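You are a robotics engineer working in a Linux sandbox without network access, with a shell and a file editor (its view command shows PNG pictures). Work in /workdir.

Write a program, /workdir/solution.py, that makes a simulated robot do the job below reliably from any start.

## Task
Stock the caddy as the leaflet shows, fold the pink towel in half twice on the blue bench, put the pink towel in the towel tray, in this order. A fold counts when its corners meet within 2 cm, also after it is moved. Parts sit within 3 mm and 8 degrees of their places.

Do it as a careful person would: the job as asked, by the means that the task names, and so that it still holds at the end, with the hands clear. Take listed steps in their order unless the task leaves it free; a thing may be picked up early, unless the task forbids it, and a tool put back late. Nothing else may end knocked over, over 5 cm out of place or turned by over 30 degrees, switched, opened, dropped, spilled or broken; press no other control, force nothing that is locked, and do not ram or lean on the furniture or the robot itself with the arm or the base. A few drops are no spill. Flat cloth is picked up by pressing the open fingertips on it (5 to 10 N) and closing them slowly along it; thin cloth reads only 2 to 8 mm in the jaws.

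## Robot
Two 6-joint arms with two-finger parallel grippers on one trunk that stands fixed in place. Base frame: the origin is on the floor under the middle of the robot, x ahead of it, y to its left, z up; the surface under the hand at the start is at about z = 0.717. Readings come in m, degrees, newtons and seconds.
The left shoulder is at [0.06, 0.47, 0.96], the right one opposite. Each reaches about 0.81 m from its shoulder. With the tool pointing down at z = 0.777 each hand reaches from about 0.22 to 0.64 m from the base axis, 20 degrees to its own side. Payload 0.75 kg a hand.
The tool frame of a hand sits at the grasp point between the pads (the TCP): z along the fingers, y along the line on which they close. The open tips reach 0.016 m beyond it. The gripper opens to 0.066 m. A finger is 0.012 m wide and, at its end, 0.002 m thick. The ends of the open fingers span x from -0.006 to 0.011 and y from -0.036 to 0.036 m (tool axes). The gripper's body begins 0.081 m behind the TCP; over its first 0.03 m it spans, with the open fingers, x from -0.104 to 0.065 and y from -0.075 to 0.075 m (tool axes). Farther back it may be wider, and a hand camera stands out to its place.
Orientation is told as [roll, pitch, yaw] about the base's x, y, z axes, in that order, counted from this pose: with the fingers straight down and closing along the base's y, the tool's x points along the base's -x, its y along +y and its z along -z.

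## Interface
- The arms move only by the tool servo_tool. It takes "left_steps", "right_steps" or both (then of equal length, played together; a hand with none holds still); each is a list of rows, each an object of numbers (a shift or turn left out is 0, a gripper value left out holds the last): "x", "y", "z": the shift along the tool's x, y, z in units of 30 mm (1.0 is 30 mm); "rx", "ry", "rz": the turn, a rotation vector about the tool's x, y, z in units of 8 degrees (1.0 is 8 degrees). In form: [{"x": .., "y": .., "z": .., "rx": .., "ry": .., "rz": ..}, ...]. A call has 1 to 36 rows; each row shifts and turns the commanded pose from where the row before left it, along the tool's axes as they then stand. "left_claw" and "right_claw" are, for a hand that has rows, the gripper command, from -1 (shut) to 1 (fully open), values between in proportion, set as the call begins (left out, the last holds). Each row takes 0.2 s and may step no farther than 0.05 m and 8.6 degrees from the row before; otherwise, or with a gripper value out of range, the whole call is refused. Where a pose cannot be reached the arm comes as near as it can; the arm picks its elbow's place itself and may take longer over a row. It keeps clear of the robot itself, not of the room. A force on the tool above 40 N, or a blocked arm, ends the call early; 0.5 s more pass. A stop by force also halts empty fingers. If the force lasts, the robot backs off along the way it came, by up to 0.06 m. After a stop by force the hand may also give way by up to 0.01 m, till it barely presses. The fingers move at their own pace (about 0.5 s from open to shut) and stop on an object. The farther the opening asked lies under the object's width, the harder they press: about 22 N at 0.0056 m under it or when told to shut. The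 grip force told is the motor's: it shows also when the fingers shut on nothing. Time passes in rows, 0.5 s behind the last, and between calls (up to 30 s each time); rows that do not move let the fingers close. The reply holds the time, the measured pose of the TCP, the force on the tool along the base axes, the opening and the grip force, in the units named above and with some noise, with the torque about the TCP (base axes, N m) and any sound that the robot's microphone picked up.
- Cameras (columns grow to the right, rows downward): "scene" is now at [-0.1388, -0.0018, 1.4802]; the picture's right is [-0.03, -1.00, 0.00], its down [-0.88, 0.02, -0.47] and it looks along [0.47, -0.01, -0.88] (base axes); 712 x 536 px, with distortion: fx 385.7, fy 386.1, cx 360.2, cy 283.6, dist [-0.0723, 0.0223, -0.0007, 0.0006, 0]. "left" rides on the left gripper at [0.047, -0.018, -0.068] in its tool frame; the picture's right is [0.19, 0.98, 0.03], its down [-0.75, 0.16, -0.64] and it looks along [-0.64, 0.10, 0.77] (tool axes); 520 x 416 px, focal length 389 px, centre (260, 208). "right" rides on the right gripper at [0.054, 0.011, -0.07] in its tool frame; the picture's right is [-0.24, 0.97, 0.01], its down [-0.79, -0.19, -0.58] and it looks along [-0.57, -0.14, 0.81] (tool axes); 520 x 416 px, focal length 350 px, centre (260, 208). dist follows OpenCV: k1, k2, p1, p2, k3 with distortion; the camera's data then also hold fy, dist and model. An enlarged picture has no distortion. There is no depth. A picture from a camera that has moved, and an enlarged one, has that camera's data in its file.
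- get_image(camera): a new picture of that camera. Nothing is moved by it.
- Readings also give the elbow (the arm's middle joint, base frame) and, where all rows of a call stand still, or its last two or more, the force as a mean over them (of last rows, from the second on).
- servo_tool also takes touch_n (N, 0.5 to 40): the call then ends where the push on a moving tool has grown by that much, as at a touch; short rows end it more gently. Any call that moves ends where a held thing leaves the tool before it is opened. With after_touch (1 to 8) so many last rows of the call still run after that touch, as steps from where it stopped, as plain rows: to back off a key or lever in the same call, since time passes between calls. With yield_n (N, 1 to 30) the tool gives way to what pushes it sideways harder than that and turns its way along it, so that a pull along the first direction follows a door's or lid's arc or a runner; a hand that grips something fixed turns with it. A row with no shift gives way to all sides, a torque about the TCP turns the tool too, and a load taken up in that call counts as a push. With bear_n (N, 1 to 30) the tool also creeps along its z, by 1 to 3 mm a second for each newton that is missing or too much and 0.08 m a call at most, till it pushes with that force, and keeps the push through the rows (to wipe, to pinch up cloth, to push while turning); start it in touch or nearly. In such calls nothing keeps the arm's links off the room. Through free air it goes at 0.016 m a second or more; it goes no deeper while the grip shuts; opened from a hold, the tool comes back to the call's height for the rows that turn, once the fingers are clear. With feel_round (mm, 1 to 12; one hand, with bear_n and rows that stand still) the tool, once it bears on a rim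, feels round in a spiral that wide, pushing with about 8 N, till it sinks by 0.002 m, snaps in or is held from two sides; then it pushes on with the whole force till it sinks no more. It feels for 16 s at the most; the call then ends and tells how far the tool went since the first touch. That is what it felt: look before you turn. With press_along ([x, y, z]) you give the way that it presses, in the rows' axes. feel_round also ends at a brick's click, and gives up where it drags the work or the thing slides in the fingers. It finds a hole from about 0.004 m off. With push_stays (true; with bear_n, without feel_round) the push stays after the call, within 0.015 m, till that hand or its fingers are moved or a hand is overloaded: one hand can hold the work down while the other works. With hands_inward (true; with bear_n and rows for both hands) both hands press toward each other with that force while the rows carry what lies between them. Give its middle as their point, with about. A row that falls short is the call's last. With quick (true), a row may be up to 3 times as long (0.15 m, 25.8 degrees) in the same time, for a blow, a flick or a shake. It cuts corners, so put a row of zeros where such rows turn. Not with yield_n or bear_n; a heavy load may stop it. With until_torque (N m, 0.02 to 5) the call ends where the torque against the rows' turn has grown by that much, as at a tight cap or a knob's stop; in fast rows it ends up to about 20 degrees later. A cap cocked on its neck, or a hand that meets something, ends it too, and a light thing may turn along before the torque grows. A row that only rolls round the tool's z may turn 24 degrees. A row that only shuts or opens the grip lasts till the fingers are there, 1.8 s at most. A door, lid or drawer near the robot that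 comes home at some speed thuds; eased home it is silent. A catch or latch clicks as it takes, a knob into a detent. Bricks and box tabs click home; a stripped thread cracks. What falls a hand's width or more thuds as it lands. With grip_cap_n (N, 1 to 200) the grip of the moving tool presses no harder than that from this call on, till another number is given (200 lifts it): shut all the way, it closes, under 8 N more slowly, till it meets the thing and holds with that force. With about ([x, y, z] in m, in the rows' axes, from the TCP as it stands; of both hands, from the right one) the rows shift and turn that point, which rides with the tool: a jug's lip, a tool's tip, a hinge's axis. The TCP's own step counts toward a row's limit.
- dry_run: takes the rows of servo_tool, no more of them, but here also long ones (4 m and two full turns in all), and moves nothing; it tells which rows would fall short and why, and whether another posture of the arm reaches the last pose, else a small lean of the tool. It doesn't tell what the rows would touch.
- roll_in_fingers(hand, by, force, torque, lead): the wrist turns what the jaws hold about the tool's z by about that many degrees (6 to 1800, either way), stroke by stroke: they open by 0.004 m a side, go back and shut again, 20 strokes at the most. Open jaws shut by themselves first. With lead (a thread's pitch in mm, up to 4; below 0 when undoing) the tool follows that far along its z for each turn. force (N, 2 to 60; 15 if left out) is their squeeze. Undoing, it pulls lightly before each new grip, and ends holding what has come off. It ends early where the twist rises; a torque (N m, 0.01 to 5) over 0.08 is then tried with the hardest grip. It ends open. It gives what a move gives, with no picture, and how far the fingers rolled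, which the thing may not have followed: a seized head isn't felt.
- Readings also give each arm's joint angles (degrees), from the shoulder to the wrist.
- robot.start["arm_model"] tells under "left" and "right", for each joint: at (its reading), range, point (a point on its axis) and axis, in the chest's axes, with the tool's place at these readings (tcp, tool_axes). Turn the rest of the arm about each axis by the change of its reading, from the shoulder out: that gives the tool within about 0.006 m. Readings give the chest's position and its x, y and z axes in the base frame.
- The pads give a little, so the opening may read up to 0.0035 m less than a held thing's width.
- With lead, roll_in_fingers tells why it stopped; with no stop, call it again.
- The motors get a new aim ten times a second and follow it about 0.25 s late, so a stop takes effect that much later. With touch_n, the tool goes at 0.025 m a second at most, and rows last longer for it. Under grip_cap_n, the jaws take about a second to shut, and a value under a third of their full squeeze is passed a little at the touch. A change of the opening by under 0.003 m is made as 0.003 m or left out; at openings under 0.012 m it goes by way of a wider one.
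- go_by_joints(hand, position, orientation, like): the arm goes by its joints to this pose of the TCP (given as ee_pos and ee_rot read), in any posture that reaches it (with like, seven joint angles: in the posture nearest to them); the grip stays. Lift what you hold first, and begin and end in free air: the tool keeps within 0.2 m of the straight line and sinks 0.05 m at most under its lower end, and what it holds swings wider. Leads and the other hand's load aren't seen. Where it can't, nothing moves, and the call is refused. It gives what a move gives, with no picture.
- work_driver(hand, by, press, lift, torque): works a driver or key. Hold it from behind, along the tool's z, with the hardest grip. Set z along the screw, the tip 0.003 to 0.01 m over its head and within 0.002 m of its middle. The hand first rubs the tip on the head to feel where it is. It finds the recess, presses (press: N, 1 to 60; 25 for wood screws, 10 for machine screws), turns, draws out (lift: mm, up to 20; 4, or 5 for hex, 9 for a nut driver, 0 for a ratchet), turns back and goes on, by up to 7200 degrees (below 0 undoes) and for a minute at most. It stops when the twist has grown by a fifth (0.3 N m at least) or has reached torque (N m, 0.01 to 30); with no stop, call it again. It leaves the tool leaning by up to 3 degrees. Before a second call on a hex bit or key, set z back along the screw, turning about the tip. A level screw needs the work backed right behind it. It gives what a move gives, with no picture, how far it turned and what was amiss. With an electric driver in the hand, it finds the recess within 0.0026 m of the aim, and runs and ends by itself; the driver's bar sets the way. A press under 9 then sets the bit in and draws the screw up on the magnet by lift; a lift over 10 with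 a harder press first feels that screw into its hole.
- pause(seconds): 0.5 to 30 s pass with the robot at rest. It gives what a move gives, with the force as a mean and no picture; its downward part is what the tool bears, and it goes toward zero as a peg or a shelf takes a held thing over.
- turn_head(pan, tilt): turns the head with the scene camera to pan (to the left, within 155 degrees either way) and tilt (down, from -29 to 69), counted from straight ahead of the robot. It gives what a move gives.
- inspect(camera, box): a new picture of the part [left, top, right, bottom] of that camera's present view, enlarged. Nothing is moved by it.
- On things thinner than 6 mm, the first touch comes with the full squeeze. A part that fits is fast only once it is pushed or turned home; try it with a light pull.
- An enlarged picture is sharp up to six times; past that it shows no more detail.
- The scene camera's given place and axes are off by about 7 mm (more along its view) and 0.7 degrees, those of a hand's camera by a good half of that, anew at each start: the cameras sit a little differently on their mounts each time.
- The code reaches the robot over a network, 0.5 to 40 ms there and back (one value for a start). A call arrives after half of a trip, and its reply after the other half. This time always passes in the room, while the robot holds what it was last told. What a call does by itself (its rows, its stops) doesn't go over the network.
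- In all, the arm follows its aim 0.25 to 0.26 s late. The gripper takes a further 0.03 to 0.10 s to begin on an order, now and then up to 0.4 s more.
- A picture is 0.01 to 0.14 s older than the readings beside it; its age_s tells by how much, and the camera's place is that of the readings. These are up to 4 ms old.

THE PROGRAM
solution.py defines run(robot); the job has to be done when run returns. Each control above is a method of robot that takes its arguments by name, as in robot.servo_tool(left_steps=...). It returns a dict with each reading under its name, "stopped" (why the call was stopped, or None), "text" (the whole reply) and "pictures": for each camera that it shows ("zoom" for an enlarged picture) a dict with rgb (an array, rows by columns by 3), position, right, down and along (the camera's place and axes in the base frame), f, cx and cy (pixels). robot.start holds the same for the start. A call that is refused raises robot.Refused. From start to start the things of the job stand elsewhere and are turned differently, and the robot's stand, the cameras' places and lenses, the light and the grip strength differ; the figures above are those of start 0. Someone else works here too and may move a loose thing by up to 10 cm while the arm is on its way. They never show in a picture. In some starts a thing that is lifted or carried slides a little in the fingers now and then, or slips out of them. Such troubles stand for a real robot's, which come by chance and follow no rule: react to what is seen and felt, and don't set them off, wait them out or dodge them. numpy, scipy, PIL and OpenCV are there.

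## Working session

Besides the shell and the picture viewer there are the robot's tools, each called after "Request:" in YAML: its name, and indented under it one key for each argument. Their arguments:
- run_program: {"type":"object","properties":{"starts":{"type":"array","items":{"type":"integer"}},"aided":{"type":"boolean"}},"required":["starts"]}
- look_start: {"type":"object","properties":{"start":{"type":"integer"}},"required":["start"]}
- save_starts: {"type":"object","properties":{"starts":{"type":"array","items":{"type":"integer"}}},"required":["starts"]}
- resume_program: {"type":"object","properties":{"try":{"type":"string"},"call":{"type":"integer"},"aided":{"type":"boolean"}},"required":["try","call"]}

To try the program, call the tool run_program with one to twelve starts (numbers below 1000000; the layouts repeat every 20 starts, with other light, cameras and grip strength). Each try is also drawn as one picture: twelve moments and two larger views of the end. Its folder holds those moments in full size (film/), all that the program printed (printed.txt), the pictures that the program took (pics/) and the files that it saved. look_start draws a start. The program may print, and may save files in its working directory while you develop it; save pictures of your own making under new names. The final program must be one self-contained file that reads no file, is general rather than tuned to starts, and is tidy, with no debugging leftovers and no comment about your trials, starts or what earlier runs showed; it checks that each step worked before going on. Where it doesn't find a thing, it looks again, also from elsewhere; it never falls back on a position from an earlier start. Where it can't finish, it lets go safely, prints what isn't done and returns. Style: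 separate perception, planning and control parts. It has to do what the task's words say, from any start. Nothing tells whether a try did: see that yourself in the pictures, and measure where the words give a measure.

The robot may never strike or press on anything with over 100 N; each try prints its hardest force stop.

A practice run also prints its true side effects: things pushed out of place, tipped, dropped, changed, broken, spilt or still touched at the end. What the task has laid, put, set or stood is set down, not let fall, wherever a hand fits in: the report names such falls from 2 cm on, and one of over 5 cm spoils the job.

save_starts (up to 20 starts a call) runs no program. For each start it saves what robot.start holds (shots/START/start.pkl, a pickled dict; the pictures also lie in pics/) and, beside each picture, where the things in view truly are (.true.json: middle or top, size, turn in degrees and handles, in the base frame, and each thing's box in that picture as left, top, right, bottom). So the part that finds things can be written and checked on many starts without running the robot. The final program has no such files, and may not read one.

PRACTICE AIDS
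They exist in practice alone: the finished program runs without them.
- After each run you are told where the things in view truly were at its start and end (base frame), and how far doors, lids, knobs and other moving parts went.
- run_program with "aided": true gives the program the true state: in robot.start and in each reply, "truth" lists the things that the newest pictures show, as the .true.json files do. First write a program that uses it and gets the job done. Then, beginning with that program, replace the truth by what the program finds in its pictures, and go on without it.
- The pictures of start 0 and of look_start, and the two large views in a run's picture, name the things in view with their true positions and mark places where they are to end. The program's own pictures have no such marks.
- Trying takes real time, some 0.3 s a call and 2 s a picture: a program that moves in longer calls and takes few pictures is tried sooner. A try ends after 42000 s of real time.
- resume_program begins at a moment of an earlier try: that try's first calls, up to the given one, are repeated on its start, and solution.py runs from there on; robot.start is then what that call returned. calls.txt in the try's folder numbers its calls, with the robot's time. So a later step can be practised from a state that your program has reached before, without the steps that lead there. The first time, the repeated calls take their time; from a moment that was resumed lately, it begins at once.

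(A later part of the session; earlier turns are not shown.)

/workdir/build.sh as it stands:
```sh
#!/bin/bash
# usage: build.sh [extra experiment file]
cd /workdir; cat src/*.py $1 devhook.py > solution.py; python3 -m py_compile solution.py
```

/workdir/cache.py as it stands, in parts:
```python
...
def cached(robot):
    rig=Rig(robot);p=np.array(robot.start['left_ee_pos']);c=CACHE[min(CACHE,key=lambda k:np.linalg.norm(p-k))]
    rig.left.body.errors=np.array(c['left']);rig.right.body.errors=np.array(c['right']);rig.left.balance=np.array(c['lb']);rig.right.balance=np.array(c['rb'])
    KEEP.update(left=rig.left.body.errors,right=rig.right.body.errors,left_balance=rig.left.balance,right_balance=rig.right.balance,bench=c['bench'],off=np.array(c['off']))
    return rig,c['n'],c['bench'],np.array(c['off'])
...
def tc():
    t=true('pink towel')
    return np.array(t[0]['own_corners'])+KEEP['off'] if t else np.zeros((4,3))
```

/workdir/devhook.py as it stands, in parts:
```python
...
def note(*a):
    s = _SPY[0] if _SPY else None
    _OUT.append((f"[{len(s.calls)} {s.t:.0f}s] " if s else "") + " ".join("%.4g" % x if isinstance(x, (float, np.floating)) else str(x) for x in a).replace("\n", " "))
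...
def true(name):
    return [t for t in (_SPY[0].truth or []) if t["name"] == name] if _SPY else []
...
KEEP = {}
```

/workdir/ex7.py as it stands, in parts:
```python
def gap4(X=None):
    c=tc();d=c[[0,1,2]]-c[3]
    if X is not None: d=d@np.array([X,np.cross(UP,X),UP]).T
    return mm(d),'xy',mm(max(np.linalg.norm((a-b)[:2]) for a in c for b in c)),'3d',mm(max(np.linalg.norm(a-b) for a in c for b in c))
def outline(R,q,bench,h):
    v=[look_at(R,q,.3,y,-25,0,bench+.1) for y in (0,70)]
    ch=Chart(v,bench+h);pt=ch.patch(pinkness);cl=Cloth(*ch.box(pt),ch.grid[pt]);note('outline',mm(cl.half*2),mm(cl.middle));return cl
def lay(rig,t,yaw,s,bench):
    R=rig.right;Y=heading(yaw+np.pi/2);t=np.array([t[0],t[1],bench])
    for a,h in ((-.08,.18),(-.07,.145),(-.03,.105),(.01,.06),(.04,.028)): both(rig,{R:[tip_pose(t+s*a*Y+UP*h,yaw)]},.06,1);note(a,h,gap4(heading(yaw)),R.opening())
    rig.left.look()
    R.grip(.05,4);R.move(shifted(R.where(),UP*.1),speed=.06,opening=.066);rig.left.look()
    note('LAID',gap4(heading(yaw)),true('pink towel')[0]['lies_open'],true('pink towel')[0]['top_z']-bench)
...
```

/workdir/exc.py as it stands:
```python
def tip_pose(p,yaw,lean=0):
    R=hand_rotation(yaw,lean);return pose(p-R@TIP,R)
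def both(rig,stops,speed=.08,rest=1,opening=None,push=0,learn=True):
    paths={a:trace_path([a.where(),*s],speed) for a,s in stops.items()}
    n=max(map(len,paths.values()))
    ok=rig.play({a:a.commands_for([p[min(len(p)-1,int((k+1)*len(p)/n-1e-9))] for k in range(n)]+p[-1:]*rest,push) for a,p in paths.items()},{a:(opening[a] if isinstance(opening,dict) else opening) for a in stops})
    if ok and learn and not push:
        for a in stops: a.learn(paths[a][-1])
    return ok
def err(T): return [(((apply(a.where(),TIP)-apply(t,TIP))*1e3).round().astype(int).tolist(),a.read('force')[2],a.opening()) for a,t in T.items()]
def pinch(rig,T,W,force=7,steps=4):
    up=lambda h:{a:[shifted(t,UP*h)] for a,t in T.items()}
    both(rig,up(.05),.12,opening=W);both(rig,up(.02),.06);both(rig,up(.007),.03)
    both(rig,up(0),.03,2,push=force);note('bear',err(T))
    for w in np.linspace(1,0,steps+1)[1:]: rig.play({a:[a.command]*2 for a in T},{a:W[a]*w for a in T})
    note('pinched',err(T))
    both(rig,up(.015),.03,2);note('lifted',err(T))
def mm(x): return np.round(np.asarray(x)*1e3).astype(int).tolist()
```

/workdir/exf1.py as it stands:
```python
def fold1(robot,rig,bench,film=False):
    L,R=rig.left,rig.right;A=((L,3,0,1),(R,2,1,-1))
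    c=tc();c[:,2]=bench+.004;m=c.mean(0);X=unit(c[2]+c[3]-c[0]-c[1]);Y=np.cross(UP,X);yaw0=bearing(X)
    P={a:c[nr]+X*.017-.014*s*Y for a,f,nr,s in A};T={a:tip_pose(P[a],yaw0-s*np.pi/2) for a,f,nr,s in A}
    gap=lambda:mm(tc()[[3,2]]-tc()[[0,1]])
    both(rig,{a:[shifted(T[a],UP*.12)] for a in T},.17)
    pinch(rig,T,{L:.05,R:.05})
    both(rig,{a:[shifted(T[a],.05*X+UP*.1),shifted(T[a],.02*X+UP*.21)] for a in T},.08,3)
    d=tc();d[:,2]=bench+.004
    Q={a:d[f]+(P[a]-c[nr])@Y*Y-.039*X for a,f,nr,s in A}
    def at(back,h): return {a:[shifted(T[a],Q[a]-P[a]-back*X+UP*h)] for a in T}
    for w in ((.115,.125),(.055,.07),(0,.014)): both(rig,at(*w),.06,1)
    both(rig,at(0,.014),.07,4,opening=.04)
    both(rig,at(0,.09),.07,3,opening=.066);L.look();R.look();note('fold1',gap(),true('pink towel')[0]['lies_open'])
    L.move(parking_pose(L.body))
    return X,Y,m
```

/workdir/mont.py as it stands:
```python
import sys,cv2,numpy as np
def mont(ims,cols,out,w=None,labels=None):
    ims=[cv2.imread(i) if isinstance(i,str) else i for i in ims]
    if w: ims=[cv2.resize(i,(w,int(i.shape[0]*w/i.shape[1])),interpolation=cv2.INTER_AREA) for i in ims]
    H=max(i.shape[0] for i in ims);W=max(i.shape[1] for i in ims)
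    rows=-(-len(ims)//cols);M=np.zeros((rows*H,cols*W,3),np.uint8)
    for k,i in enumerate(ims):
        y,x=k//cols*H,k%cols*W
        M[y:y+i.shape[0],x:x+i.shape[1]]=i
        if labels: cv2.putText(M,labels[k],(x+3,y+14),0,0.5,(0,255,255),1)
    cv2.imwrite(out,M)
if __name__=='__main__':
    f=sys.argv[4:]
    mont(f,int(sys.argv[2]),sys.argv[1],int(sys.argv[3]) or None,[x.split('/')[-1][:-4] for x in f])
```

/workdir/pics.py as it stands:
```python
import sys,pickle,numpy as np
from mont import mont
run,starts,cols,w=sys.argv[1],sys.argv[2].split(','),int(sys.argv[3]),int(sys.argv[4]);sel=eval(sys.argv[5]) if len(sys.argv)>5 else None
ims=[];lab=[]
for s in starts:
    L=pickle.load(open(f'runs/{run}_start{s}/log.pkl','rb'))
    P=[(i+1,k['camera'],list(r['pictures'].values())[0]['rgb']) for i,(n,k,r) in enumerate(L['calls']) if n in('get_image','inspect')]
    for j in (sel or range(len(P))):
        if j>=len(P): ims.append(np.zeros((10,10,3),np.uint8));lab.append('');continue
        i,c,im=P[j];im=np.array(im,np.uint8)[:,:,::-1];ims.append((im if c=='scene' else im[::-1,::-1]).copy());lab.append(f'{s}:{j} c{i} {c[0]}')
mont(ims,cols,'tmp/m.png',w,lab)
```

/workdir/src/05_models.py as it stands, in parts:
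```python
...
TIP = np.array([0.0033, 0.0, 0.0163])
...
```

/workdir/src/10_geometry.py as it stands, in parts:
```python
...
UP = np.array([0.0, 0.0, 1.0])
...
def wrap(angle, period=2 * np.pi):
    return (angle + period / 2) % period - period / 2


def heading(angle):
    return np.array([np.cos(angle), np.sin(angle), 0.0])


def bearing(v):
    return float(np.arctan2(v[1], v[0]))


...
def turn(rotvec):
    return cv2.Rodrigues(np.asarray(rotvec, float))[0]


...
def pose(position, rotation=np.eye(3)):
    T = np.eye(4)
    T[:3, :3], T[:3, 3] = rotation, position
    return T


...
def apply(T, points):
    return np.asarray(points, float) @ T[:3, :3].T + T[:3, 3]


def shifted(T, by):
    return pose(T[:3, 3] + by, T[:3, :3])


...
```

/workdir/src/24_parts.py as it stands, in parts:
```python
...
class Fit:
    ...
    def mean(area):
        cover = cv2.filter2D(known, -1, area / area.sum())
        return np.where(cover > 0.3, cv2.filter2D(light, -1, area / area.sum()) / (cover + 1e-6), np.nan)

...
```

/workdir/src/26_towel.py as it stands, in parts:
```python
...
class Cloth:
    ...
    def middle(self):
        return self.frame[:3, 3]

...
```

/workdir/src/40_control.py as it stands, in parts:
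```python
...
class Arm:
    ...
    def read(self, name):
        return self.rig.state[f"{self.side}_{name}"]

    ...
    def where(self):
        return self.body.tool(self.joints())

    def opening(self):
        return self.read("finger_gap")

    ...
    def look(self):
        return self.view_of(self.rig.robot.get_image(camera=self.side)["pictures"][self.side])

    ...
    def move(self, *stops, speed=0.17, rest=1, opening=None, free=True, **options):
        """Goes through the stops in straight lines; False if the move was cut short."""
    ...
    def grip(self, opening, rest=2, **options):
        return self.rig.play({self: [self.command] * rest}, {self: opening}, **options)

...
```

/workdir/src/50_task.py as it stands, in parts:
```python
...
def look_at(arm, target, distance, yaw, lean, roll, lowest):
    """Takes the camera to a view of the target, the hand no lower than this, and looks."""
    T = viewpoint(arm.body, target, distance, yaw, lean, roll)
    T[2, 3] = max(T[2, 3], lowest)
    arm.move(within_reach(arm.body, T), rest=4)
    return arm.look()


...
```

View /workdir/tmp/m.png

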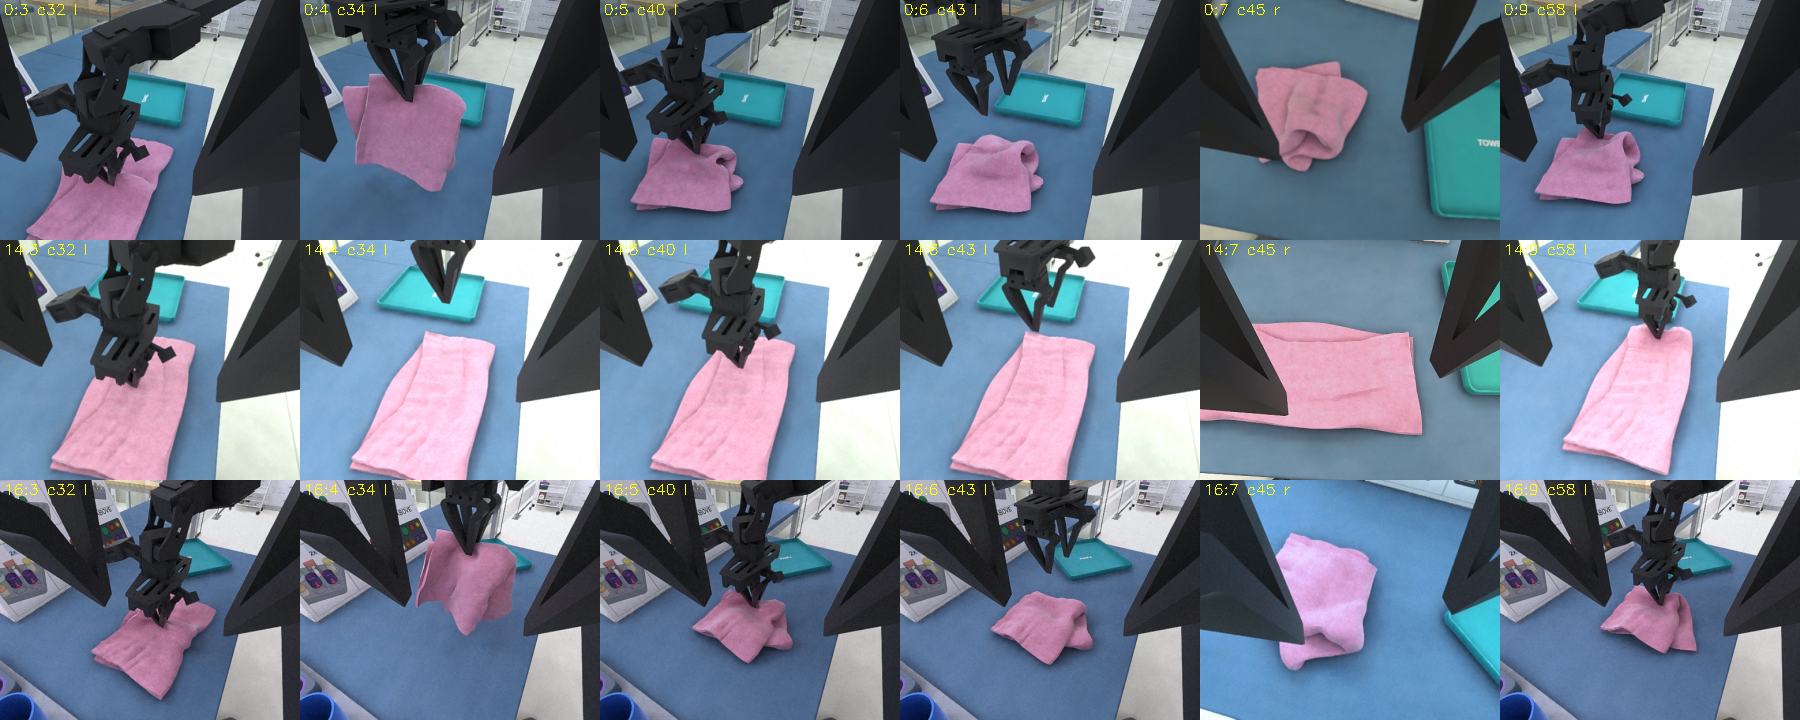

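```bash
cd /workdir && python3 - <<'E'
s=open('ex7.py').read()
open('exf2.py','w').write(s[:s.index('def run')].replace(";note(a,h,gap4(heading(yaw)),R.opening())",""))
E
cat > ex8.py <<'E'
def rolled(T,a): return T@pose(TIP,turn([a,0,0]))@pose(-TIP)
def run(robot):
    rig,n,bench,off=cached(robot);L,R=rig.left,rig.right
    X,Y,m=fold1(robot,rig,bench);yaw=bearing(X);s=-1
    width,inset,force,hs={0:(.05,.031,7,.026),14:(.06,.022,9,.026),16:(.05,.02,10,.032)}[n];along=.072
    c=tc();p=c[[1,2]].mean(0)-along*X+inset*Y;p[2]=bench+.006;T=tip_pose(p,yaw)
    look_at(L,p+UP*.05+.07*Y,.4,-60,15,0,bench+.14)
    R.move(shifted(T,UP*.09));pinch(rig,{R:T},{R:width},force);L.look()
    both(rig,{R:[shifted(T,.05*Y+UP*.1),shifted(T,.02*Y+UP*.18)]},.08,3);L.look();note('up',mm(tc()-c),R.opening())
    d=tc();q=d[[0,3]].mean(0)-along*X-(inset+width/2-.003)*Y;q[2]=bench
    def at(back,h): return {R:[tip_pose(q-back*Y+UP*h,yaw)]}
    for w in ((.11,.125),(.055,.075),(0,hs)): both(rig,at(*w),.06,1)
    L.look();note('down',gap4(X))
    for k in (1,2): both(rig,at(-.01*k,hs),.03,0,opening=.008+.02*k)
    L.look();note('open',gap4(X))
    both(rig,at(-.08,hs),.04,1);note('swept',gap4(X))
    both(rig,at(-.08,.12),.07,3);L.look();note('FOLD2',gap4(X),true('pink towel')[0]['lies_open'],true('pink towel')[0]['top_z']-bench)
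    t=q-.03*Y
    for inset in (.02,):
        cl=outline(R,t,bench,.012);X,Y=cl.frame[:3,0],cl.frame[:3,1];yaw=bearing(X)
        p=cl.middle+s*Y*(cl.half[1]-inset);p[2]=bench+.008;T=tip_pose(p,yaw)
        R.move(shifted(T,UP*.09));pinch(rig,{R:T},{R:.066});L.look()
        both(rig,{R:[shifted(T,-s*.04*Y+UP*.07),shifted(T,-s*.06*Y+UP*.17)]},.06,3);L.look();note('up',gap4(X),R.opening(),mm(tc()-apply(R.where(),TIP)))
        lay(rig,t,yaw,s,bench)
    outline(R,t,bench,.012)
E
./build.sh "cache.py exc.py exf1.py exf2.py ex8.py"
```

```text
(no output)
```

Request:
run_program:
  starts: [0,14,16]
  aided: true

```text
start 0: the program ran to its end; ended at 127 s after 74 calls; force stops 0; side effects: none; picture: runs/018_start0/film.png
truly, at the start (base frame, m): mouthwash beaker middle [0.434, 0.26, 0.76], turned -88.0 degrees; polish tub middle [0.4, 0.427, 0.746], turned 99.0 degrees; brushing timer middle [0.434, 0.386, 0.76], turned 143.0 degrees; microbrush tube middle [0.345, 0.469, 0.757], turned -87.0 degrees; mixing pot middle [0.302, 0.408, 0.743], turned -8.0 degrees; mixing pot middle [0.276, 0.317, 0.743], turned 96.0 degrees; varnish bottle middle [0.354, 0.378, 0.755], turned -130.0 degrees; varnish bottle middle [0.366, 0.258, 0.755], turned -88.0 degrees; floss dispenser middle [0.32, 0.334, 0.748], turned 26.0 degrees; pink towel middle [0.467, 0.018, 0.72], its own corners [[0.307, 0.171, 0.72], [0.315, -0.131, 0.721], [0.619, -0.129, 0.72], [0.611, 0.174, 0.72]], 100% lying open; blue bench top [0.592, 0.018, 0.717], turned -88.0 degrees; towel tray top [0.433, -0.288, 0.721], turned -81.0 degrees; hygiene set-up board middle [0.435, 0.347, 0.721], turned -88.0 degrees; hygiene caddy middle [0.541, 0.351, 0.737], turned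 -88.0 degrees; towel tray middle [0.433, -0.288, 0.728], turned -81.0 degrees
truly, at the end (base frame, m): mouthwash beaker middle [0.434, 0.26, 0.76], turned -88.0 degrees; polish tub middle [0.4, 0.427, 0.746], turned 99.0 degrees; brushing timer middle [0.434, 0.386, 0.76], turned 143.0 degrees; microbrush tube middle [0.345, 0.469, 0.757], turned -87.0 degrees; mixing pot middle [0.302, 0.408, 0.743], turned -8.0 degrees; mixing pot middle [0.276, 0.317, 0.743], turned 96.0 degrees; varnish bottle middle [0.354, 0.378, 0.755], turned -130.0 degrees; varnish bottle middle [0.366, 0.258, 0.755], turned -88.0 degrees; floss dispenser middle [0.32, 0.334, 0.748], turned 26.0 degrees; pink towel middle [0.398, -0.051, 0.731], its own corners [[0.473, 0.009, 0.726], [0.457, 0.032, 0.726], [0.471, 0.01, 0.734], [0.457, 0.01, 0.72]], 26% lying open; blue bench top [0.592, 0.018, 0.717], turned -88.0 degrees; towel tray top [0.433, -0.288, 0.721], turned -81.0 degrees; towel tray middle [0.433, -0.288, 0.728], turned -81.0 degrees; hygiene set-up board middle [0.435, 0.347, 0.721], turned -88.0 degrees; caddy leaflet middle [0.775, 0.05, 0.85], turned -94.0 degrees

start 14: the program ran to its end; ended at 115 s after 74 calls; force stops 0; side effects: none; picture: runs/018_start14/film.png
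truly, at the start (base frame, m): mouthwash beaker middle [0.45, 0.255, 0.766], turned -83.0 degrees; polish tub middle [0.443, 0.421, 0.75], turned -3.0 degrees; brushing timer middle [0.421, 0.363, 0.765], turned 175.0 degrees; microbrush tube middle [0.369, 0.429, 0.762], turned 104.0 degrees; mixing pot middle [0.297, 0.424, 0.747], turned 100.0 degrees; mixing pot middle [0.335, 0.224, 0.747], turned 64.0 degrees; varnish bottle middle [0.344, 0.329, 0.76], turned 165.0 degrees; varnish bottle middle [0.377, 0.246, 0.76], turned -83.0 degrees; floss dispenser middle [0.288, 0.287, 0.752], turned 54.0 degrees; pink towel middle [0.505, 0.011, 0.722], its own corners [[0.332, 0.15, 0.722], [0.366, -0.151, 0.723], [0.668, -0.124, 0.722], [0.635, 0.177, 0.722]], 100% lying open; blue bench top [0.629, 0.02, 0.719], turned -83.0 degrees; towel tray top [0.567, -0.314, 0.723], turned -80.0 degrees; hygiene set-up board middle [0.446, 0.336, 0.723], turned -83.0 degrees; hygiene caddy middle [0.561, 0.349, 0.74], turned -83.0 degrees; towel tray middle [0.567, -0.314, 0.728], turned -80.0 degrees
truly, at the end (base frame, m): mouthwash beaker middle [0.45, 0.255, 0.766], turned -83.0 degrees; polish tub middle [0.443, 0.421, 0.75], turned -3.0 degrees; brushing timer middle [0.421, 0.363, 0.765], turned 175.0 degrees; microbrush tube middle [0.369, 0.429, 0.762], turned 104.0 degrees; mixing pot middle [0.297, 0.424, 0.747], turned 100.0 degrees; mixing pot middle [0.335, 0.224, 0.747], turned 64.0 degrees; varnish bottle middle [0.344, 0.329, 0.76], turned 165.0 degrees; varnish bottle middle [0.377, 0.246, 0.76], turned -83.0 degrees; floss dispenser middle [0.288, 0.287, 0.752], turned 54.0 degrees; pink towel middle [0.428, -0.046, 0.735], its own corners [[0.5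, 0.012, 0.727], [0.472, 0.035, 0.731], [0.493, 0.023, 0.733], [0.482, 0.016, 0.722]], 23% lying open; blue bench top [0.629, 0.02, 0.719], turned -83.0 degrees; towel tray top [0.567, -0.314, 0.723], turned -80.0 degrees; towel tray middle [0.567, -0.314, 0.728], turned -80.0 degrees; hygiene set-up board middle [0.446, 0.336, 0.723], turned -83.0 degrees

start 16: the program ran to its end; ended at 118 s after 74 calls; force stops 0; side effects: none; picture: runs/018_start16/film.png
truly, at the start (base frame, m): mouthwash beaker middle [0.447, 0.243, 0.767], turned -92.0 degrees; polish tub middle [0.456, 0.429, 0.751], turned -87.0 degrees; brushing timer middle [0.401, 0.336, 0.765], turned 27.0 degrees; microbrush tube middle [0.4, 0.417, 0.762], turned -144.0 degrees; mixing pot middle [0.308, 0.429, 0.748], turned 29.0 degrees; mixing pot middle [0.318, 0.263, 0.748], turned -139.0 degrees; varnish bottle middle [0.354, 0.423, 0.76], turned -133.0 degrees; varnish bottle middle [0.356, 0.37, 0.76], turned 160.0 degrees; floss dispenser middle [0.303, 0.337, 0.753], turned 98.0 degrees; pink towel middle [0.463, -0.003, 0.725], its own corners [[0.314, 0.162, 0.725], [0.299, -0.14, 0.726], [0.602, -0.161, 0.725], [0.617, 0.141, 0.725]], 100% lying open; blue bench top [0.587, -0.013, 0.722], turned -92.0 degrees; towel tray top [0.434, -0.321, 0.726], turned -132.0 degrees; hygiene set-up board middle [0.456, 0.328, 0.726], turned -92.0 degrees; hygiene caddy middle [0.575, 0.323, 0.742], turned -92.0 degrees; towel tray middle [0.434, -0.321, 0.732], turned -132.0 degrees; caddy leaflet middle [0.743, -0.106, 0.862], turned -93.0 degrees
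truly, at the end (base frame, m): mouthwash beaker middle [0.447, 0.243, 0.767], turned -92.0 degrees; polish tub middle [0.456, 0.429, 0.751], turned -87.0 degrees; brushing timer middle [0.401, 0.336, 0.765], turned 27.0 degrees; microbrush tube middle [0.4, 0.417, 0.762], turned -144.0 degrees; mixing pot middle [0.308, 0.429, 0.748], turned 29.0 degrees; mixing pot middle [0.318, 0.263, 0.748], turned -139.0 degrees; varnish bottle middle [0.354, 0.423, 0.76], turned -133.0 degrees; varnish bottle middle [0.356, 0.37, 0.76], turned 160.0 degrees; floss dispenser middle [0.303, 0.337, 0.753], turned 98.0 degrees; pink towel middle [0.381, -0.048, 0.736], its own corners [[0.462, 0.014, 0.731], [0.442, 0.03, 0.736], [0.447, 0.02, 0.743], [0.451, 0.014, 0.725]], 26% lying open; blue bench top [0.587, -0.013, 0.722], turned -92.0 degrees; towel tray top [0.434, -0.321, 0.726], turned -132.0 degrees; towel tray middle [0.434, -0.321, 0.732], turned -132.0 degrees; hygiene set-up board middle [0.456, 0.328, 0.726], turned -92.0 degrees; caddy leaflet middle [0.743, -0.106, 0.862], turned -93.0 degrees
```

```bash
cd /workdir && for s in 0 14 16; do echo == $s; sed -n '4,$p' runs/018_start$s/out.txt | grep -v -e pinched -e outline| cut -c1-170; done; python3 pics.py 018 0,14,16 8 240 "[3,4,5,6,7,8,11,14]"
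```

```text
== 0
[18 40s] fold1 [[-3, 7, -13], [3, -3, -11]] 0.53
[26 56s] bear [([-2, 0, -2], 8.8, 0.0505)]
[31 68s] lifted [([1, 1, 14], -1.7, 0.0079)]
[34 72s] up [[27, -132, -3], [-11, 16, 167], [-9, 50, 164], [28, -131, 0]] 0.0079
[38 78s] down ([[4, -7, 8], [-8, -94, 37], [0, -81, 28]], 'xy', 94, '3d', 101)
[41 80s] open ([[4, -7, 7], [-3, -74, 44], [-1, -73, 28]], 'xy', 74, '3d', 86)
[42 82s] !! None {'right hand out of reach, approached as far as the arm can': 'row 3 (row 3: joint 2 at its end (1 is at the shoulder); short by 0.004 m and 0.0 degrees)
[42 82s] swept ([[4, -8, 8], [-5, -67, 39], [-2, -69, 29]], 'xy', 69, '3d', 78)
[44 84s] FOLD2 ([[4, -8, 5], [-3, 19, 4], [3, -6, 15]], 'xy', 28, '3d', 28) 0.27 0.03945
[53 98s] bear [([0, 1, 0], 11.4, 0.0659)]
[58 105s] lifted [([-1, 0, 14], -1.1, 0.0101)]
[61 109s] up ([[17, 18, 32], [2, 28, 14], [11, 48, 55]], 'xy', 49, '3d', 74) 0.0099 [[74, 5, -109], [59, 15, -127], [68, 35, -86], [57, -13, -141]]
[70 122s] LAID ([[16, -1, 6], [0, 22, 6], [14, 0, 14]], 'xy', 28, '3d', 28) 0.26 0.04045
[74 127s] wall 330.5 cpu 1.715
== 14
[18 33s] fold1 [[-2, 11, -7], [6, -10, -7]] 0.54
[26 49s] bear [([0, -1, -3], 6.3, 0.0597)]
[29 54s] !! stopped in row 2 (right hand): the held thing left the tool; the commanded pose is now the measured one {}
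[31 57s] lifted [([0, 2, 17], -1.7, 0.0078)]
[34 60s] up [[27, -116, 0], [-25, -4, 193], [-27, 3, 192], [26, -117, 0]] 0.0078
[38 66s] down ([[2, -10, 6], [-21, -96, 45], [-12, -95, 34]], 'xy', 98, '3d', 108)
[41 68s] open ([[2, -10, 6], [-9, -3, 15], [2, -25, 17]], 'xy', 25, '3d', 30)
[42 69s] !! None {'right hand out of reach, approached as far as the arm can': 'row 1 (row 1: joint 2 at its end (1 is at the shoulder); short by 0.005 m and 0.0 degrees)
[42 69s] swept ([[2, -10, 6], [-8, -3, 11], [2, -25, 17]], 'xy', 25, '3d', 30)
[44 72s] FOLD2 ([[2, -10, 6], [-8, -3, 11], [2, -25, 17]], 'xy', 25, '3d', 30) 0.28 0.03755
[53 85s] bear [([-1, 0, 1], 9.1, 0.0659)]
[55 88s] !! stopped in row 1 (right hand): the held thing left the tool; the commanded pose is now the measured one {}
[58 92s] lifted [([0, 0, 17], -2.6, 0.0157)]
[61 96s] up ([[34, 28, 39], [19, 49, 38], [31, 44, 70]], 'xy', 54, '3d', 88) 0.0154 [[72, 15, -113], [54, 33, -114], [67, 30, -82], [43, -18, -152]]
[70 110s] LAID ([[17, -7, 5], [-7, 20, 9], [12, 5, 11]], 'xy', 36, '3d', 36) 0.23 0.04555
[74 114s] wall 272.6 cpu 1.693
== 16
[18 36s] fold1 [[-3, 4, -14], [-1, -5, -11]] 0.54
[26 53s] bear [([-1, -1, -2], 11.4, 0.0496)]
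[31 59s] lifted [([-1, 0, 14], -1.3, 0.0112)]
[34 63s] up [[8, -122, -3], [-4, 16, 191], [-8, 9, 186], [6, -121, 0]] 0.0112
[38 69s] down ([[7, -5, 8], [3, -56, 55], [-4, -77, 44]], 'xy', 78, '3d', 89)
[41 71s] open ([[7, -4, 7], [0, -2, 18], [-2, -41, 52]], 'xy', 41, '3d', 66)
[42 73s] !! None {'right hand out of reach, approached as far as the arm can': 'row 3 (row 3: joint 2 at its end (1 is at the shoulder); short by 0.005 m and 0.0 degrees)
[42 73s] swept ([[7, -4, 6], [2, -2, 13], [0, -18, 32]], 'xy', 18, '3d', 37)
[44 75s] FOLD2 ([[7, -4, 5], [2, -2, 12], [3, -16, 18]], 'xy', 16, '3d', 24) 0.27 0.03823
[53 89s] bear [([0, 1, 1], 11.3, 0.0658)]
[58 96s] lifted [([-2, 0, 13], -1.8, 0.0097)]
[61 100s] up ([[18, 40, 25], [4, 47, 27], [7, 56, 48]], 'xy', 56, '3d', 74) 0.0097 [[79, 9, -113], [65, 16, -111], [68, 25, -90], [61, -31, -138]]
[70 113s] LAID ([[11, 0, 6], [-9, 16, 11], [-4, 6, 18]], 'xy', 26, '3d', 26) 0.26 0.03723
[74 118s] wall 291.9 cpu 1.645
```

View /workdir/tmp/m.png

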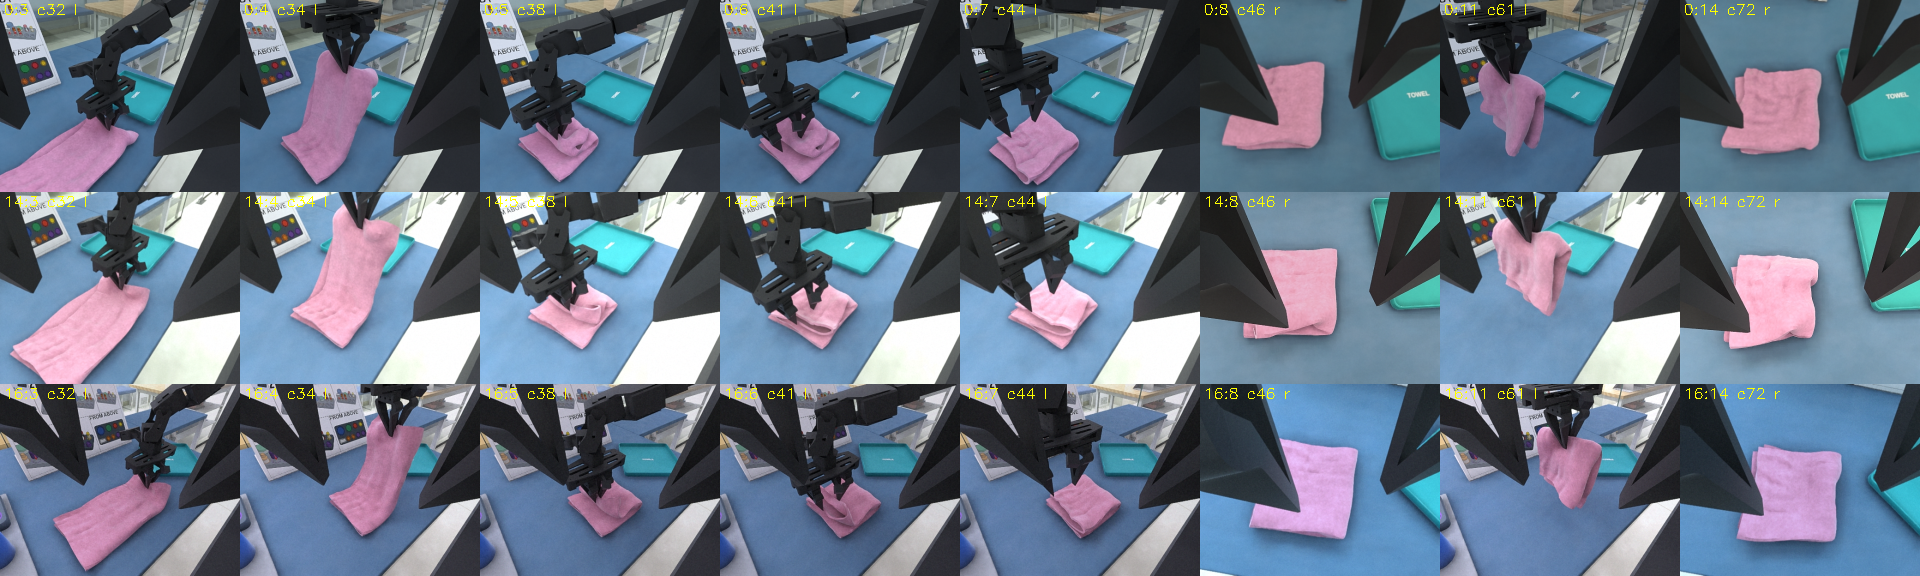

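```bash
cd /workdir && sed -i 's/Q={a:d\[f\]+(P\[a\]-c\[nr\])@Y\*Y-.039\*X for/Q={a:d[f]+(P[a]-c[nr])@Y*Y-.041*X+(.011 if s>0 else .005)*Y for/' exf1.py && cat >> exf2.py <<'E'
def rolled(T,a): return T@pose(TIP,turn([a,0,0]))@pose(-TIP)
def fold2(rig,bench,X,Y,width=.05,inset=.02,force=9,hs=.028,along=.072):
    L,R=rig.left,rig.right;yaw=bearing(X)
    c=tc();p=c[[1,2]].mean(0)-along*X+inset*Y;p[2]=bench+.005;T=tip_pose(p,yaw)
    look_at(L,p+UP*.03+.04*Y,.4,-60,15,0,bench+.14)
    R.move(shifted(T,UP*.09));pinch(rig,{R:T},{R:width},force)
    both(rig,{R:[shifted(T,.04*Y+UP*.1),shifted(T,.0*Y+UP*.18)]},.08,3)
    d=tc();q=d[[0,3]].mean(0)-along*X-(inset+width/2-.003)*Y;q[2]=bench
    def at(back,h,r=0): return {R:[rolled(tip_pose(q-back*Y+UP*h,yaw),-r)]}
    for w in ((.11,.125),(.055,.075),(0,hs)): both(rig,at(*w),.06,1)
    for k in (1,2): both(rig,at(-.0145*k,hs,.04*k),.04,0,opening=.008+.029*k)
    note('open',gap4(X))
    both(rig,at(-.06,hs+.008,.2),.04,0);both(rig,at(-.08,.1,.2),.07,3);L.look();note('FOLD2',gap4(X),true('pink towel')[0]['top_z']-bench)
    return q-.03*Y
E
sed -i "s/    note('pinched',err(T))//" exc.py
cat > ex9.py <<'E'
def centre_carry(rig,t,bench,quarter,width=.055):
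    L,R=rig.left,rig.right
    cl=outline(R,t,bench,.012);X=cl.frame[:3,0];yaw=bearing(X)+quarter*np.pi/2;note('CENTRE',quarter,gap4(X))
    p=cl.middle.copy();p[2]=bench+.008;T=tip_pose(p,yaw)
    R.move(shifted(T,UP*.09));pinch(rig,{R:T},{R:width},8)
    both(rig,{R:[shifted(T,UP*.08)]},.06,3);L.look();note('up',gap4(X),R.opening(),mm(tc()[:,2]-apply(R.where(),TIP)[2]))
    both(rig,{R:[shifted(T,UP*.012)]},.05,1);both(rig,{R:[T]},.03,1,push=3)
    for w in (.025,.045,.066): R.grip(w,2)
    R.move(shifted(T,UP*.1),speed=.06);L.look();note('LAID',gap4(X),true('pink towel')[0]['top_z']-bench)
    return t,bench
def drag_carry(rig,t,bench,_):
    L,R=rig.left,rig.right
    cl=outline(R,t,bench,.012);X,Y=cl.frame[:3,0],cl.frame[:3,1];yaw=bearing(X);note('DRAG',gap4(X))
    p=cl.middle-Y*(cl.half[1]-.02);p[2]=bench+.008;T=tip_pose(p,yaw)
    tr=true('towel tray')[-1];t=np.array(tr.get('centre',tr.get('top')))+KEEP['off'];t[2]=bench+.004
    way=bearing(t-cl.middle)+np.pi/2;ty=way+wrap(np.radians(tr['yaw'])-way,np.pi/2);Yt=heading(ty+np.pi/2)
    R.move(shifted(T,UP*.09));pinch(rig,{R:T},{R:.066})
    both(rig,{R:[shifted(T,UP*.055)]},.05,1);L.look()
    both(rig,{R:[tip_pose(t+.04*Yt+UP*.06,ty)]},.05,1);note('over',gap4(heading(ty)))
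    both(rig,{R:[tip_pose(t-.02*Yt+UP*.05,ty),tip_pose(t-.04*Yt+UP*.025,ty)]},.05,1)
    R.grip(.05,4);R.move(shifted(R.where(),UP*.1),speed=.06,opening=.066);look_at(R,t,.3,0,-25,0,bench+.1);note('LAID',gap4(heading(ty)),true('pink towel')[0]['top_z']-bench,np.degrees([yaw,way,ty]))
    return t,bench+.004
def run(robot):
    rig,n,bench,off=cached(robot);L,R=rig.left,rig.right
    X,Y,m=fold1(robot,rig,bench)
    t=fold2(rig,bench,X,Y)
    A,B,C=(centre_carry,0),(centre_carry,1),(drag_carry,0)
    for f,a in {0:(A,C,B),14:(B,C,A),16:(C,A,B)}[n]: t,bench=f(rig,t,bench,a)
E
./build.sh "cache.py exc.py exf1.py exf2.py ex9.py"
```

```text
(no output)
```

Request:
run_program:
  starts: [0,14,16]
  aided: true

```text
start 0: the program ran to its end; ended at 170 s after 108 calls; force stops 0; side effects: none; picture: runs/019_start0/film.png
truly, at the start (base frame, m): mouthwash beaker middle [0.434, 0.26, 0.76], turned -88.0 degrees; polish tub middle [0.4, 0.427, 0.746], turned 99.0 degrees; brushing timer middle [0.434, 0.386, 0.76], turned 143.0 degrees; microbrush tube middle [0.345, 0.469, 0.757], turned -87.0 degrees; mixing pot middle [0.302, 0.408, 0.743], turned -8.0 degrees; mixing pot middle [0.276, 0.317, 0.743], turned 96.0 degrees; varnish bottle middle [0.354, 0.378, 0.755], turned -130.0 degrees; varnish bottle middle [0.366, 0.258, 0.755], turned -88.0 degrees; floss dispenser middle [0.32, 0.334, 0.748], turned 26.0 degrees; pink towel middle [0.467, 0.018, 0.72], its own corners [[0.307, 0.171, 0.72], [0.315, -0.131, 0.721], [0.619, -0.129, 0.72], [0.611, 0.174, 0.72]], 100% lying open; blue bench top [0.592, 0.018, 0.717], turned -88.0 degrees; towel tray top [0.433, -0.288, 0.721], turned -81.0 degrees; hygiene set-up board middle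 [0.435, 0.347, 0.721], turned -88.0 degrees; hygiene caddy middle [0.541, 0.351, 0.737], turned -88.0 degrees; towel tray middle [0.433, -0.288, 0.728], turned -81.0 degrees
truly, at the end (base frame, m): mouthwash beaker middle [0.434, 0.26, 0.76], turned -88.0 degrees; polish tub middle [0.4, 0.427, 0.746], turned 99.0 degrees; brushing timer middle [0.434, 0.386, 0.76], turned 143.0 degrees; microbrush tube middle [0.345, 0.469, 0.757], turned -87.0 degrees; mixing pot middle [0.302, 0.408, 0.743], turned -8.0 degrees; mixing pot middle [0.276, 0.317, 0.743], turned 96.0 degrees; varnish bottle middle [0.354, 0.378, 0.755], turned -130.0 degrees; varnish bottle middle [0.366, 0.258, 0.755], turned -88.0 degrees; floss dispenser middle [0.32, 0.334, 0.748], turned 26.0 degrees; pink towel middle [0.456, -0.273, 0.737], its own corners [[0.512, -0.191, 0.731], [0.461, -0.199, 0.736], [0.512, -0.221, 0.741], [0.51, -0.19, 0.724]], 27% lying open; blue bench top [0.592, 0.018, 0.717], turned -88.0 degrees; towel tray top [0.433, -0.288, 0.721], turned -81.0 degrees; towel tray middle [0.433, -0.288, 0.728], turned -81.0 degrees; hygiene set-up board middle [0.435, 0.347, 0.721], turned -88.0 degrees

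start 14: the program ran to its end; ended at 176 s after 108 calls; force stops 0; side effects: none; picture: runs/019_start14/film.png
truly, at the start (base frame, m): mouthwash beaker middle [0.45, 0.255, 0.766], turned -83.0 degrees; polish tub middle [0.443, 0.421, 0.75], turned -3.0 degrees; brushing timer middle [0.421, 0.363, 0.765], turned 175.0 degrees; microbrush tube middle [0.369, 0.429, 0.762], turned 104.0 degrees; mixing pot middle [0.297, 0.424, 0.747], turned 100.0 degrees; mixing pot middle [0.335, 0.224, 0.747], turned 64.0 degrees; varnish bottle middle [0.344, 0.329, 0.76], turned 165.0 degrees; varnish bottle middle [0.377, 0.246, 0.76], turned -83.0 degrees; floss dispenser middle [0.288, 0.287, 0.752], turned 54.0 degrees; pink towel middle [0.505, 0.011, 0.722], its own corners [[0.332, 0.15, 0.722], [0.366, -0.151, 0.723], [0.668, -0.124, 0.722], [0.635, 0.177, 0.722]], 100% lying open; blue bench top [0.629, 0.02, 0.719], turned -83.0 degrees; towel tray top [0.567, -0.314, 0.723], turned -80.0 degrees; hygiene set-up board middle [0.446, 0.336, 0.723], turned -83.0 degrees; hygiene caddy middle [0.561, 0.349, 0.74], turned -83.0 degrees; towel tray middle [0.567, -0.314, 0.728], turned -80.0 degrees
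truly, at the end (base frame, m): mouthwash beaker middle [0.45, 0.255, 0.766], turned -83.0 degrees; polish tub middle [0.443, 0.421, 0.75], turned -3.0 degrees; brushing timer middle [0.421, 0.363, 0.765], turned 175.0 degrees; microbrush tube middle [0.369, 0.429, 0.762], turned 104.0 degrees; mixing pot middle [0.297, 0.424, 0.747], turned 100.0 degrees; mixing pot middle [0.335, 0.224, 0.747], turned 64.0 degrees; varnish bottle middle [0.344, 0.329, 0.76], turned 165.0 degrees; varnish bottle middle [0.377, 0.246, 0.76], turned -83.0 degrees; floss dispenser middle [0.288, 0.287, 0.752], turned 54.0 degrees; pink towel middle [0.571, -0.34, 0.736], its own corners [[0.602, -0.252, 0.731], [0.611, -0.248, 0.737], [0.599, -0.276, 0.744], [0.612, -0.248, 0.726]], 26% lying open; blue bench top [0.629, 0.02, 0.719], turned -83.0 degrees; towel tray top [0.567, -0.314, 0.723], turned -80.0 degrees; towel tray middle [0.567, -0.314, 0.728], turned -80.0 degrees; caddy leaflet middle [0.8, 0.022, 0.848], turned -84.0 degrees; hygiene set-up board middle [0.446, 0.336, 0.723], turned -83.0 degrees

start 16: the program ran to its end; ended at 175 s after 108 calls; force stops 0; side effects: none; picture: runs/019_start16/film.png
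truly, at the start (base frame, m): mouthwash beaker middle [0.447, 0.243, 0.767], turned -92.0 degrees; polish tub middle [0.456, 0.429, 0.751], turned -87.0 degrees; brushing timer middle [0.401, 0.336, 0.765], turned 27.0 degrees; microbrush tube middle [0.4, 0.417, 0.762], turned -144.0 degrees; mixing pot middle [0.308, 0.429, 0.748], turned 29.0 degrees; mixing pot middle [0.318, 0.263, 0.748], turned -139.0 degrees; varnish bottle middle [0.354, 0.423, 0.76], turned -133.0 degrees; varnish bottle middle [0.356, 0.37, 0.76], turned 160.0 degrees; floss dispenser middle [0.303, 0.337, 0.753], turned 98.0 degrees; pink towel middle [0.463, -0.003, 0.725], its own corners [[0.314, 0.162, 0.725], [0.299, -0.14, 0.726], [0.602, -0.161, 0.725], [0.617, 0.141, 0.725]], 100% lying open; blue bench top [0.587, -0.013, 0.722], turned -92.0 degrees; towel tray top [0.434, -0.321, 0.726], turned -132.0 degrees; hygiene set-up board middle [0.456, 0.328, 0.726], turned -92.0 degrees; hygiene caddy middle [0.575, 0.323, 0.742], turned -92.0 degrees; towel tray middle [0.434, -0.321, 0.732], turned -132.0 degrees; caddy leaflet middle [0.743, -0.106, 0.862], turned -93.0 degrees
truly, at the end (base frame, m): mouthwash beaker middle [0.447, 0.243, 0.767], turned -92.0 degrees; polish tub middle [0.456, 0.429, 0.751], turned -87.0 degrees; brushing timer middle [0.401, 0.336, 0.765], turned 27.0 degrees; microbrush tube middle [0.4, 0.417, 0.762], turned -144.0 degrees; mixing pot middle [0.308, 0.429, 0.748], turned 29.0 degrees; mixing pot middle [0.318, 0.263, 0.748], turned -139.0 degrees; varnish bottle middle [0.354, 0.423, 0.76], turned -133.0 degrees; varnish bottle middle [0.356, 0.37, 0.76], turned 160.0 degrees; floss dispenser middle [0.303, 0.337, 0.753], turned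 98.0 degrees; pink towel middle [0.449, -0.317, 0.74], its own corners [[0.426, -0.228, 0.736], [0.451, -0.228, 0.734], [0.451, -0.236, 0.754], [0.453, -0.228, 0.729]], 25% lying open; blue bench top [0.587, -0.013, 0.722], turned -92.0 degrees; towel tray top [0.434, -0.321, 0.726], turned -132.0 degrees; towel tray middle [0.434, -0.321, 0.732], turned -132.0 degrees; caddy leaflet middle [0.743, -0.106, 0.862], turned -93.0 degrees; hygiene set-up board middle [0.456, 0.328, 0.726], turned -92.0 degrees
```

```bash
cd /workdir && for s in 0 14 16; do echo == $s; sed -n '3,$p' runs/019_start$s/out.txt | grep -v -e pinched -e outline -e lifted -e 'held thing'| cut -c1-150; done; python3 pics.py 019 0,14,16 8 240 "[4,6,7,10,11,12,14,15]"
```

```text
== 0
[18 32s] fold1 [[1, -8, -9], [-1, -8, -9]] 0.53
[26 48s] bear [([-1, -1, -2], 13.9, 0.049)]
[37 66s] open ([[-1, 6, 6], [-4, 6, 11], [-3, -9, 18]], 'xy', 15, '3d', 20)
[40 70s] FOLD2 ([[-1, 6, 6], [-4, 6, 11], [-3, -9, 18]], 'xy', 15, '3d', 20) 0.03445
[44 76s] CENTRE 0 ([[0, 6, 6], [-3, 6, 11], [-4, -9, 18]], 'xy', 15, '3d', 20)
[49 84s] bear [([0, 2, 2], 12.0, 0.0548)]
[56 93s] up ([[1, 6, 6], [-3, 6, 11], [-13, -40, 48]], 'xy', 48, '3d', 64) 0.0043 [-79, -74, -37, -85]
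[63 102s] LAID ([[0, 5, 6], [-3, 6, 11], [2, -29, 17]], 'xy', 36, '3d', 37) 0.03745
[67 108s] DRAG ([[0, 5, 6], [-4, 6, 11], [6, -29, 17]], 'xy', 36, '3d', 37)
[72 116s] bear [([0, 0, 0], 11.7, 0.0658)]
[80 129s] over ([[1, 2, 6], [-2, 3, 12], [2, -22, 32]], 'xy', 25, '3d', 39)
[85 139s] LAID ([[0, -1, 6], [-2, -1, 12], [2, -26, 17]], 'xy', 26, '3d', 31) 0.04445 [-1.5 10.0 9.0]
[89 144s] CENTRE 1 ([[0, -1, 6], [-2, -1, 12], [3, -25, 17]], 'xy', 26, '3d', 31)
[94 151s] bear [([0, 1, 1], 13.8, 0.0545)]
[101 160s] up ([[1, -2, 7], [-51, 1, 34], [-45, -18, 48]], 'xy', 52, '3d', 68) 0.0083 [-79, -52, -38, -86]
[108 170s] LAID ([[2, -1, 7], [-50, -4, 12], [-1, -31, 17]], 'xy', 56, '3d', 56) 0.05245
[108 170s] wall 457.7 cpu 1.959
== 14
[18 33s] fold1 [[4, -6, -6], [-6, -12, -5]] 0.53
[26 50s] bear [([-2, -2, -2], 11.3, 0.0497)]
[37 69s] open ([[-3, 6, 5], [-5, 11, 10], [-7, -10, 17]], 'xy', 22, '3d', 23)
[40 72s] FOLD2 ([[-3, 6, 5], [-5, 11, 10], [-7, -10, 17]], 'xy', 22, '3d', 23) 0.03655
[44 78s] CENTRE 1 ([[-3, 7, 5], [-4, 12, 10], [-8, -10, 17]], 'xy', 22, '3d', 23)
[49 85s] bear [([1, -1, 2], 12.2, 0.0551)]
[56 95s] up ([[-21, 24, 8], [-7, 28, 16], [-7, 20, 50]], 'xy', 32, '3d', 54) 0.0108 [-79, -71, -37, -87]
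[63 105s] LAID ([[-15, 26, 0], [-3, 29, 6], [2, 14, 12]], 'xy', 30, '3d', 30) 0.04055
[67 112s] DRAG ([[-15, 26, 0], [-2, 29, 6], [2, 14, 12]], 'xy', 30, '3d', 30)
[72 120s] bear [([0, 1, 2], 13.2, 0.0659)]
[80 134s] over ([[-13, -6, 4], [3, 0, 8], [13, -18, 1]], 'xy', 29, '3d', 29)
[85 143s] LAID ([[-14, -3, 5], [0, 0, 8], [10, -21, 8]], 'xy', 30, '3d', 31) 0.03455 [11.3 28.6 10.0]
[89 148s] CENTRE 0 ([[-14, -1, 5], [0, 0, 8], [8, -22, 8]], 'xy', 30, '3d', 31)
[94 156s] bear [([0, 0, 1], 11.4, 0.0548)]
[101 166s] up ([[-12, -1, 5], [-2, 1, 11], [-30, -20, 44]], 'xy', 35, '3d', 57) 0.0043 [-82, -76, -43, -87]
[108 176s] LAID ([[-11, -1, 5], [-1, 0, 11], [-20, -23, 18]], 'xy', 31, '3d', 36) 0.04455
[108 176s] wall 516.9 cpu 2.121
== 16
[18 32s] fold1 [[0, -9, -11], [-5, -10, -11]] 0.54
[26 49s] bear [([0, 0, -1], 11.8, 0.0496)]
[37 67s] open ([[0, 8, 5], [2, 3, 13], [1, -11, 18]], 'xy', 19, '3d', 23)
[40 71s] FOLD2 ([[0, 8, 5], [2, 3, 13], [1, -11, 18]], 'xy', 19, '3d', 23) 0.03223
[44 76s] DRAG ([[1, 8, 5], [2, 3, 13], [0, -11, 18]], 'xy', 19, '3d', 23)
[49 84s] bear [([0, 1, 1], 13.6, 0.0654)]
[57 98s] over ([[2, 3, 6], [1, -2, 22], [-4, -16, 30]], 'xy', 20, '3d', 34)
[62 108s] LAID ([[2, 1, 6], [2, -6, 12], [0, -22, 18]], 'xy', 23, '3d', 28) 0.03923 [-1.3 10.3 48.0]
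[66 113s] CENTRE 0 ([[-1, 2, 6], [6, 2, 12], [22, 1, 18]], 'xy', 23, '3d', 28)
[71 123s] bear [([1, 1, 3], 17.1, 0.055)]
[78 132s] up ([[-32, -52, 10], [-30, -47, 27], [-24, -33, 65]], 'xy', 61, '3d', 77) 0.0106 [-76, -59, -21, -86]
[85 142s] LAID ([[-24, -51, 0], [-18, -47, 9], [-9, -21, 26]], 'xy', 56, '3d', 56) 0.05323
[89 148s] CENTRE 1 ([[-30, -48, 0], [-24, -44, 9], [-12, -19, 26]], 'xy', 56, '3d', 56)
[94 155s] bear [([1, 1, 4], 20.2, 0.0541)]
[101 165s] up ([[-21, -19, 14], [-20, -10, 33], [-19, -8, 59]], 'xy', 28, '3d', 62) 0.0163 [-43, -24, 2, -57]
[108 175s] LAID ([[-21, -17, 7], [-2, -1, 5], [3, -8, 25]], 'xy', 27, '3d', 32) 0.03923
[108 175s] wall 551.5 cpu 2.09
```

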